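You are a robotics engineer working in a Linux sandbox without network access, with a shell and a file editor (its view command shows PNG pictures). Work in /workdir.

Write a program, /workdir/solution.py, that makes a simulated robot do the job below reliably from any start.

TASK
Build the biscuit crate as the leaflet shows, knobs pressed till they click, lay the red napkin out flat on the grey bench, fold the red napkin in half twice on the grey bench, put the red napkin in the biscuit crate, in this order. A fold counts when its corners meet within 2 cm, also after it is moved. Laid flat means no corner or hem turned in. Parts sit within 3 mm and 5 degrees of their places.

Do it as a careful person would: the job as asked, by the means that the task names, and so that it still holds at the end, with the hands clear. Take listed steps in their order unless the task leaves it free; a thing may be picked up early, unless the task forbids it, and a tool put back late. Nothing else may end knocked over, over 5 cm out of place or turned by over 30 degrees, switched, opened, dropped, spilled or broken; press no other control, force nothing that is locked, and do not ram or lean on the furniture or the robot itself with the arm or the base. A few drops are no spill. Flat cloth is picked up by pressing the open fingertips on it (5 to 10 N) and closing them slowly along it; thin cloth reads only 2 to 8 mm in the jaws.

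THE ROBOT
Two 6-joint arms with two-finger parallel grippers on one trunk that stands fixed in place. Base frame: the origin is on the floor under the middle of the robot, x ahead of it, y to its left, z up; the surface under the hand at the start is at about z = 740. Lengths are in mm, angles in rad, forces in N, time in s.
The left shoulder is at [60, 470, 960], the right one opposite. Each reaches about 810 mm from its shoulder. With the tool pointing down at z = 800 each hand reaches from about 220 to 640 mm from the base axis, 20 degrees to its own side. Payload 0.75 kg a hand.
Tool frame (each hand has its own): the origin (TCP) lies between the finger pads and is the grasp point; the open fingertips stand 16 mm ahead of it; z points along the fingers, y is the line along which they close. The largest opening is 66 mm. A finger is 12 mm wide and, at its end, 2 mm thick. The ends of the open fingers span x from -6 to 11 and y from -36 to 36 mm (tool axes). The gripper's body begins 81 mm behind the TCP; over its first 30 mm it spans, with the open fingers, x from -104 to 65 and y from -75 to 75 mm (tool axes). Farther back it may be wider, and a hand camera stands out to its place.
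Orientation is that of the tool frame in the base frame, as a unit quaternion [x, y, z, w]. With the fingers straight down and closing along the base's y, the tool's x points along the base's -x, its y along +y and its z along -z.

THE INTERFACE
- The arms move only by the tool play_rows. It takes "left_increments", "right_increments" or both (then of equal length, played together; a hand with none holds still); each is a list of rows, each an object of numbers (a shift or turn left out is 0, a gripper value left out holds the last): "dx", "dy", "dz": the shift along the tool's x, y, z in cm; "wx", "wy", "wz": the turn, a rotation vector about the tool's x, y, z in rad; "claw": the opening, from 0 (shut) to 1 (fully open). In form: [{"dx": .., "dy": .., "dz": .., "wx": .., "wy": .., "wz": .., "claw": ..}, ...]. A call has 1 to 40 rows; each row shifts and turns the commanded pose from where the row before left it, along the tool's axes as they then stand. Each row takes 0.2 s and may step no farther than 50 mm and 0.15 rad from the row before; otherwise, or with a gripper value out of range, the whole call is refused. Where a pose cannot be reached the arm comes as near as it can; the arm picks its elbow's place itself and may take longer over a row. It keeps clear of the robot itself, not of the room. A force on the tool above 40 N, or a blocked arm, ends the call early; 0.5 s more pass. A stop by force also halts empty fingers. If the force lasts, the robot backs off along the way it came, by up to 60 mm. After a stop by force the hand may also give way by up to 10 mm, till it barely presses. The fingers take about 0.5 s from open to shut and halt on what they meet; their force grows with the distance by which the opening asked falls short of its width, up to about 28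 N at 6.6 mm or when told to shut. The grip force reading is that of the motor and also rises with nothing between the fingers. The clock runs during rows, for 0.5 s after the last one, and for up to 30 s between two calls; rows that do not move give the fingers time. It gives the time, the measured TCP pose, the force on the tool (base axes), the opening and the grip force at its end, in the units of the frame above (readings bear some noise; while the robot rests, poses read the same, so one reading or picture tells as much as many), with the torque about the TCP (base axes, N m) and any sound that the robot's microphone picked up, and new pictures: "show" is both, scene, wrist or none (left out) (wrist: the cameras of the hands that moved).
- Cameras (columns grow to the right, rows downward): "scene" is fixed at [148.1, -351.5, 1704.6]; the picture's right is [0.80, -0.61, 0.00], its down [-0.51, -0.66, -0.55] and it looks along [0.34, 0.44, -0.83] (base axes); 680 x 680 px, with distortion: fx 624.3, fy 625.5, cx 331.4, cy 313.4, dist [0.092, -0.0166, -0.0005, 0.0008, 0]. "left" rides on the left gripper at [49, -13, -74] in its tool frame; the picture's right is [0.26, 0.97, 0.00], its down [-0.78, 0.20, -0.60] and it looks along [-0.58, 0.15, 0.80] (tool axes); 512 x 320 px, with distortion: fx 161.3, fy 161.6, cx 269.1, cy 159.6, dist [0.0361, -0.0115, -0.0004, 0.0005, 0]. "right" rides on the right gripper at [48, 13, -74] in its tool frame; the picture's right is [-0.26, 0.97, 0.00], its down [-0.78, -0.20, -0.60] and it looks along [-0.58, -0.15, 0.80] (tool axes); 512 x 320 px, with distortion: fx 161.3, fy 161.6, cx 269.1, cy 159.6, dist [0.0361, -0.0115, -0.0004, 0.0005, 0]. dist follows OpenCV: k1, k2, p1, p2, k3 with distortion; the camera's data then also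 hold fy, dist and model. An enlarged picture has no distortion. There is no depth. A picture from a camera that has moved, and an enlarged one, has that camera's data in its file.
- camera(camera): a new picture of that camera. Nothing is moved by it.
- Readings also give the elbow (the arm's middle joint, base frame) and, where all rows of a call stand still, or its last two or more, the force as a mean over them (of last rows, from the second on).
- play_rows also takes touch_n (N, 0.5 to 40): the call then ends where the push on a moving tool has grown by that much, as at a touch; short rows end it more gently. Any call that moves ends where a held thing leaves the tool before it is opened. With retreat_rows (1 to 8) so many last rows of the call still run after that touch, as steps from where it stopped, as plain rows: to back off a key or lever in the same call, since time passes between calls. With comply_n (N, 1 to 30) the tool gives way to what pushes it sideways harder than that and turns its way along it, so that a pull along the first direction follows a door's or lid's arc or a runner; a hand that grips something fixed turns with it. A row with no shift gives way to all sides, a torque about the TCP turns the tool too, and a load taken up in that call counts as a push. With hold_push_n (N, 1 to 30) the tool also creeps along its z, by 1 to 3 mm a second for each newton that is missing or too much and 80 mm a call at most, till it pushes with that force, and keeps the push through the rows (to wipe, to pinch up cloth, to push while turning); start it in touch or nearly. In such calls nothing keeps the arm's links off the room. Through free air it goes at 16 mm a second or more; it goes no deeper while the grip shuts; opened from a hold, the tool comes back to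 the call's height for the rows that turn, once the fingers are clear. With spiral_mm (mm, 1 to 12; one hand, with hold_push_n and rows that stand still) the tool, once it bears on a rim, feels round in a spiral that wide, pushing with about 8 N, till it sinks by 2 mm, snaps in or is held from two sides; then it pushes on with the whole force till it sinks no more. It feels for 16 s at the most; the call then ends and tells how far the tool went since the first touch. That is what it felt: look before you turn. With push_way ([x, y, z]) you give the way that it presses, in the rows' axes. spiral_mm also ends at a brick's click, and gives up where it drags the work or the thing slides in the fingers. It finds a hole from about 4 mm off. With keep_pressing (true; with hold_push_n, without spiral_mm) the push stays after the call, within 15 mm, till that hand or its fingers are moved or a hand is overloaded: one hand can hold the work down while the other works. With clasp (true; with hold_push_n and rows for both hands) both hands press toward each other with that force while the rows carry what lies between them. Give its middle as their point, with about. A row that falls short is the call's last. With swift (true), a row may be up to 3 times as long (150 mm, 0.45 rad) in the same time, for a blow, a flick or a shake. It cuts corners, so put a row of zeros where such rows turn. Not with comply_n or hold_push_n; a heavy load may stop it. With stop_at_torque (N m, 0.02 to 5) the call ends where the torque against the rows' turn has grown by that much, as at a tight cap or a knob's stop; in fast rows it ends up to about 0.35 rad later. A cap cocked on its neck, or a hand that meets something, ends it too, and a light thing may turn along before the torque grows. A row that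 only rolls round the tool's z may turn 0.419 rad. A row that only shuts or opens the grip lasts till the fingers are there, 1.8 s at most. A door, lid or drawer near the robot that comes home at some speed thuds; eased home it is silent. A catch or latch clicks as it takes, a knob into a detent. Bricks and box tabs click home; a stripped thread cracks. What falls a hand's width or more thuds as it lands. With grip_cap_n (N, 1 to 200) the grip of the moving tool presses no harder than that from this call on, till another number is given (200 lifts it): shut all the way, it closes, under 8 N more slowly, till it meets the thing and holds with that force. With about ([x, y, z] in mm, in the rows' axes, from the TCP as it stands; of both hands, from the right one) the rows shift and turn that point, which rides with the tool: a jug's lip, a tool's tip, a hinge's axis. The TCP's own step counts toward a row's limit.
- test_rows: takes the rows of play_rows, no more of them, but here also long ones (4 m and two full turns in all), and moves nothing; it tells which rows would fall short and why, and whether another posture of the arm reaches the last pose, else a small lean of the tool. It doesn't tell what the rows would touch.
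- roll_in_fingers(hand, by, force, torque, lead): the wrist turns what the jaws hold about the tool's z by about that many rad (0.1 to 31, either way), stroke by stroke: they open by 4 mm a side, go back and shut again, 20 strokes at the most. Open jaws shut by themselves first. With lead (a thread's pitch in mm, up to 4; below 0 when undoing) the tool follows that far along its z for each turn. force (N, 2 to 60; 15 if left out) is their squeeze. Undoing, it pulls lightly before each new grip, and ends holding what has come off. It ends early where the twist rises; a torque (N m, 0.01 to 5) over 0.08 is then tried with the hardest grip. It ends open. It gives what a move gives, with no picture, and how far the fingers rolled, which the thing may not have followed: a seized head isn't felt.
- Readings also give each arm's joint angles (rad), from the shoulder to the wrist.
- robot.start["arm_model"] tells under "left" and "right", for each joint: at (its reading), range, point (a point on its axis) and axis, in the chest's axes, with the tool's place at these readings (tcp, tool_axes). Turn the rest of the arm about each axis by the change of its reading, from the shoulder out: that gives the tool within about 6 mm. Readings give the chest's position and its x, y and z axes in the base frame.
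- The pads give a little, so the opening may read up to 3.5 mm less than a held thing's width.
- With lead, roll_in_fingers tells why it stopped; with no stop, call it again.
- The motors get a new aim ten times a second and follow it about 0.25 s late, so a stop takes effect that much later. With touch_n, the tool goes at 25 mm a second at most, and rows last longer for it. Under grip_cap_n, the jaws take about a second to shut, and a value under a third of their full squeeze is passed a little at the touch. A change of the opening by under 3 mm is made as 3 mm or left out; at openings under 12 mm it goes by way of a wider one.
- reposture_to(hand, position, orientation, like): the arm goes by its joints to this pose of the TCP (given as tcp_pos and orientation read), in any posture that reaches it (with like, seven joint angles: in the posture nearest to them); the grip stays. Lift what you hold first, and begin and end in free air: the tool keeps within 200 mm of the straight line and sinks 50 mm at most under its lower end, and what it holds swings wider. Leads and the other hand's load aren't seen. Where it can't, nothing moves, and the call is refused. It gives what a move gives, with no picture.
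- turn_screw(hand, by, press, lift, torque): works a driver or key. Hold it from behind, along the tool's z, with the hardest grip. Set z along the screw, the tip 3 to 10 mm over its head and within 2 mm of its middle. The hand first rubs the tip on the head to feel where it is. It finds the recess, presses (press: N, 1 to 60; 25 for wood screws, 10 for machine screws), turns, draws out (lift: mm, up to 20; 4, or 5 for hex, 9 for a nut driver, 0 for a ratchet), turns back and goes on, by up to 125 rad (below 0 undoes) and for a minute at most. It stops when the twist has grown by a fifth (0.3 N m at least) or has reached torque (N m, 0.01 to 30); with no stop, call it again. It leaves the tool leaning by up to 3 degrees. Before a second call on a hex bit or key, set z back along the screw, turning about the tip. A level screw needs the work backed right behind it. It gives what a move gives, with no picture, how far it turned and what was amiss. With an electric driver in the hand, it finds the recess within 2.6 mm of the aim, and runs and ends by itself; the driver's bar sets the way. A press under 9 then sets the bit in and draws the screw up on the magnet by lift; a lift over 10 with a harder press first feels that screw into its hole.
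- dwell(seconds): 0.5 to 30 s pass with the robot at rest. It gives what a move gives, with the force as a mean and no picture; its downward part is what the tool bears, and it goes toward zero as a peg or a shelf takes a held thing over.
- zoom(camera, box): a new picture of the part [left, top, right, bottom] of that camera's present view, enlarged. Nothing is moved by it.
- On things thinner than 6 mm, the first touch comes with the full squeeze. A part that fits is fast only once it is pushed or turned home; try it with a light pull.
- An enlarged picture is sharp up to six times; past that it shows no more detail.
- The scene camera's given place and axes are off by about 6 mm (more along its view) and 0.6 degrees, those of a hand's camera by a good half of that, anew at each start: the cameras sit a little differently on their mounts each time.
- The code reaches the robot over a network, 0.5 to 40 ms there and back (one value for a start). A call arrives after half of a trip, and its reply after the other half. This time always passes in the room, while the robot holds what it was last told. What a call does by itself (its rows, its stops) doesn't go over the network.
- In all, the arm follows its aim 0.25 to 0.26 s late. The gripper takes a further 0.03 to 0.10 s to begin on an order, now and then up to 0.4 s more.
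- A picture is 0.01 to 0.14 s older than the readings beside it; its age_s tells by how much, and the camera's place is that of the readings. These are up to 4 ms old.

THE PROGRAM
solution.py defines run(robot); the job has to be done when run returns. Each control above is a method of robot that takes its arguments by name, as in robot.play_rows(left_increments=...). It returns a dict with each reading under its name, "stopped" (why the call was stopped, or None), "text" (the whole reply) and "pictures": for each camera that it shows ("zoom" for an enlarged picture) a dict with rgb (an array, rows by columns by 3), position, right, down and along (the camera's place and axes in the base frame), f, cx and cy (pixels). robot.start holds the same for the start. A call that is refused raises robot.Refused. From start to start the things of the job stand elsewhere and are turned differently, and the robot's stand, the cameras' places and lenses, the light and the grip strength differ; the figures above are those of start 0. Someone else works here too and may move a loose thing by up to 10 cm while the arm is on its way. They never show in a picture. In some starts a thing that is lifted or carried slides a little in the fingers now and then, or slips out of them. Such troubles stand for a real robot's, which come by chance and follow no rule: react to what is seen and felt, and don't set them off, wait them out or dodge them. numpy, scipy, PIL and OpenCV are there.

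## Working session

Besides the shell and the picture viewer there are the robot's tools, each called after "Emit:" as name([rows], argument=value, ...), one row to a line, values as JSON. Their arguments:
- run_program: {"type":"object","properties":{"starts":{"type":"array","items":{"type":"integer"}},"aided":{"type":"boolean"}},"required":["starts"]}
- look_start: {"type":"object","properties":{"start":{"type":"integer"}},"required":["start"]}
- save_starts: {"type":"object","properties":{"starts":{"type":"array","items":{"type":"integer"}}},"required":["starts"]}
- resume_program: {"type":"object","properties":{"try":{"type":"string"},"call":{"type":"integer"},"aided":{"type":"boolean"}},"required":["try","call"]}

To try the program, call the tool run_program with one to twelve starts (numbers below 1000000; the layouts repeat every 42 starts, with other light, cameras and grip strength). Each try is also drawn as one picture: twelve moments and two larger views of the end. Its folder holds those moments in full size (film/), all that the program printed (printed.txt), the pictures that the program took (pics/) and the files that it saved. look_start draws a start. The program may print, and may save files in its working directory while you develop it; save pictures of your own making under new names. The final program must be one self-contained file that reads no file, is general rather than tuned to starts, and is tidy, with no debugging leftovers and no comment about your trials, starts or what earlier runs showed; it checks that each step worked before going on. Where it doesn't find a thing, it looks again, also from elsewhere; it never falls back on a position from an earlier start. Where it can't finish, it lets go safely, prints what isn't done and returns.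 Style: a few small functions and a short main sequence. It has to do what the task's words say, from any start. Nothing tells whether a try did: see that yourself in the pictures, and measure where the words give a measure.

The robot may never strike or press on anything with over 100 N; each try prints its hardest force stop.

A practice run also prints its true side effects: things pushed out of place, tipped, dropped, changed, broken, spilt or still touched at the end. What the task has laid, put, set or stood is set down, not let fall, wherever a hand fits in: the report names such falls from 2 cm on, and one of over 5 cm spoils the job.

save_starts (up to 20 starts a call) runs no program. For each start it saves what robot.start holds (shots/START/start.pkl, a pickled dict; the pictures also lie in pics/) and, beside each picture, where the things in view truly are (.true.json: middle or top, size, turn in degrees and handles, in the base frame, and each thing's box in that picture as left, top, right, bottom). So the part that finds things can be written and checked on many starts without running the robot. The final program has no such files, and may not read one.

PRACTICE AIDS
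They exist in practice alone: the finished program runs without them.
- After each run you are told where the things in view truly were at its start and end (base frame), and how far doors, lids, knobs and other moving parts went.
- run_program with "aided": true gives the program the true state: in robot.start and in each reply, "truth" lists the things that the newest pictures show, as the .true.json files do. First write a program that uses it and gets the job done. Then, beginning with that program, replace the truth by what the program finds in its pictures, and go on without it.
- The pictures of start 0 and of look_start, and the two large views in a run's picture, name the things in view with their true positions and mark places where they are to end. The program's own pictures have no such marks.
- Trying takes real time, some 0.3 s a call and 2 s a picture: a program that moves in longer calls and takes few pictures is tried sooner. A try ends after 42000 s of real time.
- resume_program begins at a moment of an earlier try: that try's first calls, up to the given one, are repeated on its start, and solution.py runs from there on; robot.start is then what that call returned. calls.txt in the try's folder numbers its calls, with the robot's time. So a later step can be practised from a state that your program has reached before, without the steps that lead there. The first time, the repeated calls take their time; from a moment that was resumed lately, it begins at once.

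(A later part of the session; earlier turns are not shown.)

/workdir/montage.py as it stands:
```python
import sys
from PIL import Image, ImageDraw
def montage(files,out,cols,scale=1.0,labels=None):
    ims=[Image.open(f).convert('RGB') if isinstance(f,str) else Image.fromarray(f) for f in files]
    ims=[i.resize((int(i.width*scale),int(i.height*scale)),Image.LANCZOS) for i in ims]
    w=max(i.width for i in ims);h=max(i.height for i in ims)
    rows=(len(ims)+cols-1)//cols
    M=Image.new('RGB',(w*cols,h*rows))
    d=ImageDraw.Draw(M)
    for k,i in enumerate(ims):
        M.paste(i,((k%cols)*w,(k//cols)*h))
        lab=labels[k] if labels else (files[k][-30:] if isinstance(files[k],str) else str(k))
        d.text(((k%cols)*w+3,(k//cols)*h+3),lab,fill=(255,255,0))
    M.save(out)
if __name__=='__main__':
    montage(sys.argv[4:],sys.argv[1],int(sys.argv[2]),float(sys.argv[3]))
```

View /tmp/k.png

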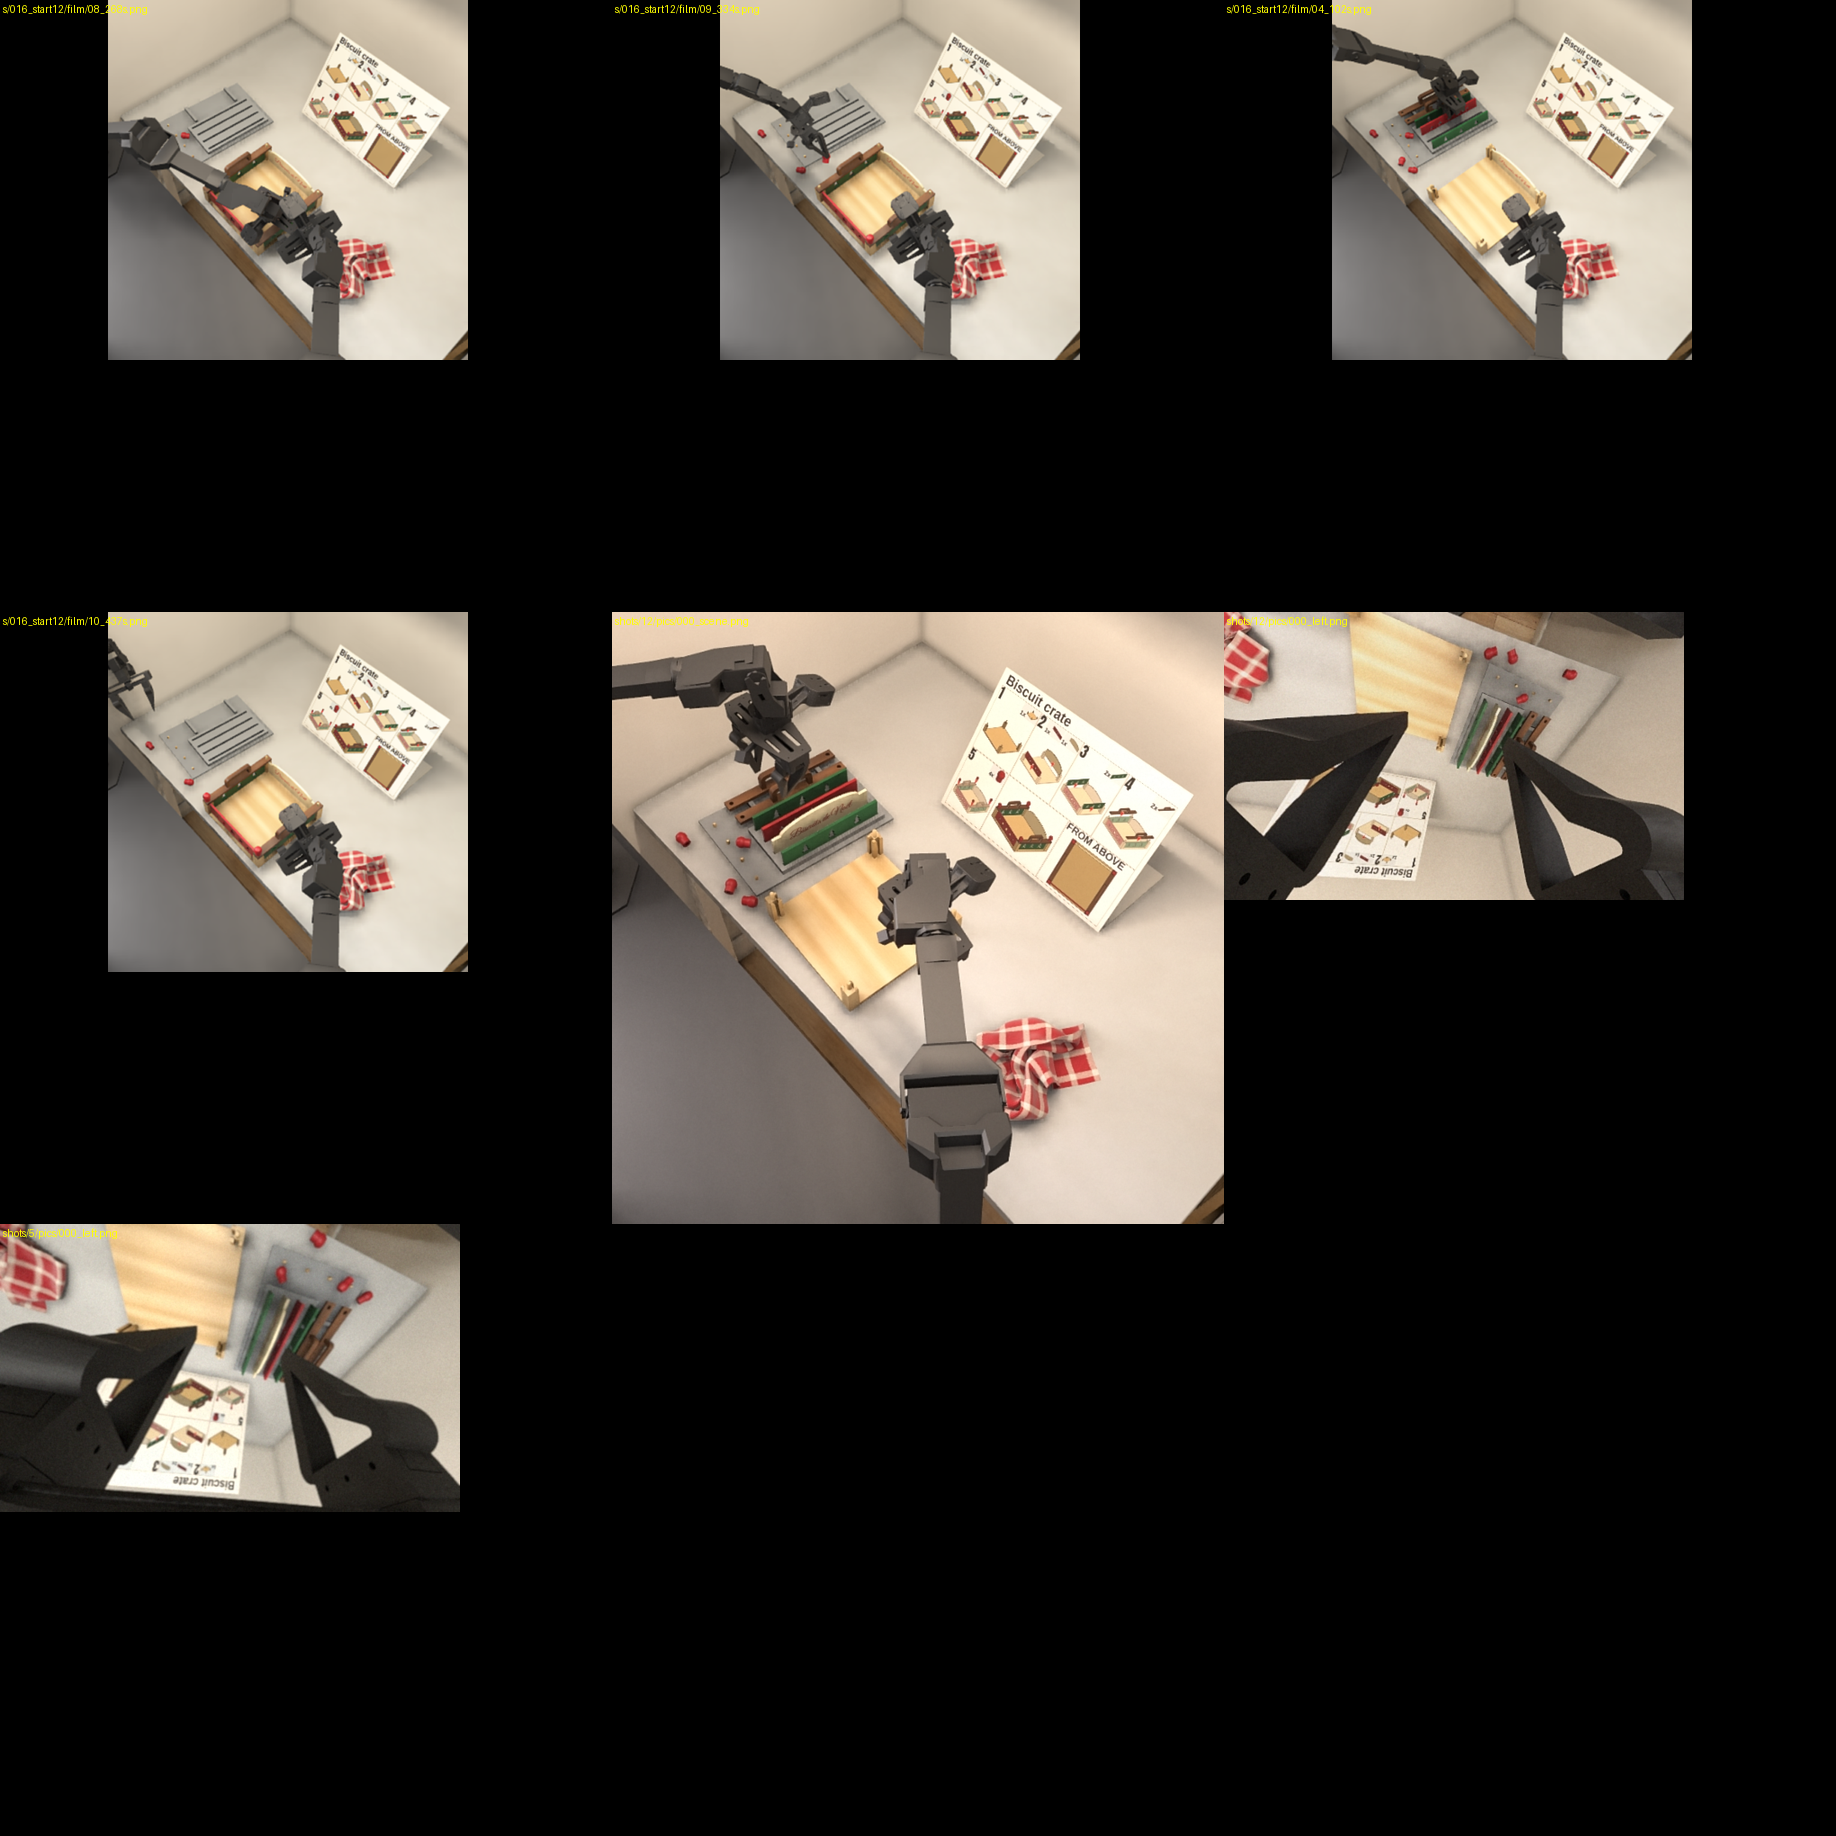

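```bash
cd /workdir && python3 montage.py /tmp/k.png 7 0.33 $(for s in $(seq 0 41); do echo shots/$s/pics/000_scene.png; done); python3 - <<'E'
import json,pickle
for s in range(42):
    tr=json.load(open(f'/workdir/shots/{s}/pics/000_scene.true.json'))['things']
    b=[t for t in tr if t['name']=='grey bench'][0]; st=pickle.load(open(f'/workdir/shots/{s}/start.pkl','rb'))
    print(s,b['top'],b['size'],st['pictures']['scene']['position'],end=' | ')
E
```

```text
0 [645.0, 30.0, 740.0] [1204.0, 780.0] [ 148.1 -351.5 1704.6] | 1 [645.0, 30.0, 740.0] [1204.0, 780.0] [-354.9 -787.9 2136.5] | 2 [645.0, 30.0, 740.0] [1204.0, 780.0] [ -48.  -840.9 2260.5] | 3 [645.0, 30.0, 740.0] [1204.0, 780.0] [ 212.1 -701.8 1920.3] | 4 [645.0, 30.0, 740.0] [1204.0, 780.0] [ 245.3 -996.1 1601.5] | 5 [645.0, 30.0, 740.0] [1204.0, 780.0] [ -121.2 -1051.1  2033.4] | 6 [645.0, 30.0, 740.0] [1204.0, 780.0] [ 132.3 -642.4 1950.5] | 7 [645.0, 30.0, 740.0] [1204.0, 780.0] [  56.9 -627.9 1921.7] | 8 [645.0, 30.0, 740.0] [1204.0, 780.0] [  -8.8 -625.3 1920. ] | 9 [645.0, 30.0, 740.0] [1204.0, 780.0] [  84.  -596.8 1964.7] | 10 [645.0, 30.0, 740.0] [1204.0, 780.0] [-119.1 -860.5 2204.8] | 11 [645.0, 80.0, 740.0] [1204.0, 780.0] [-359.1 -779.9 2080.8] | 12 [645.0, 30.0, 740.0] [1204.0, 780.0] [ -50.3 -502.5 1974.1] | 13 [645.0, 30.0, 740.0] [1204.0, 780.0] [  88.6 -659.8 1923.3] | 14 [645.0, 30.0, 740.0] [1204.0, 780.0] [ 193.4 -507.3 1622.4] | 15 [645.0, 30.0, 740.0] [1204.0, 780.0] [-312.5 -656.7 1653.7] | 16 [645.0, 30.0, 740.0] [1204.0, 780.0] [-237.5 -622.6 1758.8] | 17 [645.0, 30.0, 740.0] [1204.0, 780.0] [ -23.9 -485.  1979.6] | 18 [645.0, 30.0, 740.0] [1204.0, 780.0] [-543.8 -791.3 1957.5] | 19 [645.0, 30.0, 740.0] [1204.0, 780.0] [-212.5 -765.3 1620. ] | 20 [645.0, 30.0, 740.0] [1204.0, 780.0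] [-206.7 -627.6 1778.5] | 21 [645.0, 30.0, 740.0] [1204.0, 780.0] [ 190.  -371.8 1717.5] | 22 [645.0, 30.0, 740.0] [1204.0, 780.0] [-1.0000e+00 -9.6470e+02  2.1697e+03] | 23 [645.0, 30.0, 740.0] [1204.0, 780.0] [ 121.7 -355.2 1707.5] | 24 [645.0, 30.0, 740.0] [1204.0, 780.0] [-477.2 -996.6 1844.5] | 25 [645.0, 30.0, 740.0] [1204.0, 780.0] [ 208.1 -398.8 1707.6] | 26 [645.0, 30.0, 740.0] [1204.0, 780.0] [  43.5 -628.3 1916.2] | 27 [645.0, 30.0, 740.0] [1204.0, 780.0] [ 281.6  317.4 1860. ] | 28 [645.0, 30.0, 740.0] [1204.0, 780.0] [-282.9 -964.2 2049.8] | 29 [645.0, 30.0, 740.0] [1204.0, 780.0] [  60.7 -594.8 1941.3] | 30 [645.0, 30.0, 740.0] [1204.0, 780.0] [-236.8 -483.7 1846.6] | 31 [645.0, 30.0, 740.0] [1204.0, 780.0] [ 260.8 -410.8 1720.6] | 32 [645.0, 80.0, 740.0] [1204.0, 780.0] [ -62.  -555.7 1886.7] | 33 [645.0, 30.0, 740.0] [1204.0, 780.0] [ 139.1 -682.1 1914.6] | 34 [645.0, 30.0, 740.0] [1204.0, 780.0] [ 348.4 -635.  1508.1] | 35 [645.0, 30.0, 740.0] [1204.0, 780.0] [  98.7 -656.6 1919.2] | 36 [645.0, 30.0, 740.0] [1204.0, 780.0] [ -365.6 -1053.4  1864. ] | 37 [645.0, 30.0, 740.0] [1204.0, 780.0] [ -520.3 -1006.   1760.5] | 38 [645.0, 30.0, 740.0] [1204.0, 780.0] [ -38.7 -745.8 1759.2] | 39 [645.0, 30.0, 740.0] [1204.0, 780.0] [ -50.8 -552.7 1939.2] | 40 [645.0, 30.0, 740.0] [1204.0, 780.0] [-256.8 -601.2 1756. ] | 41 [645.0, 80.0, 740.0] [1204.0, 780.0] [ 206.  -398.9 1663.8] | 
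```

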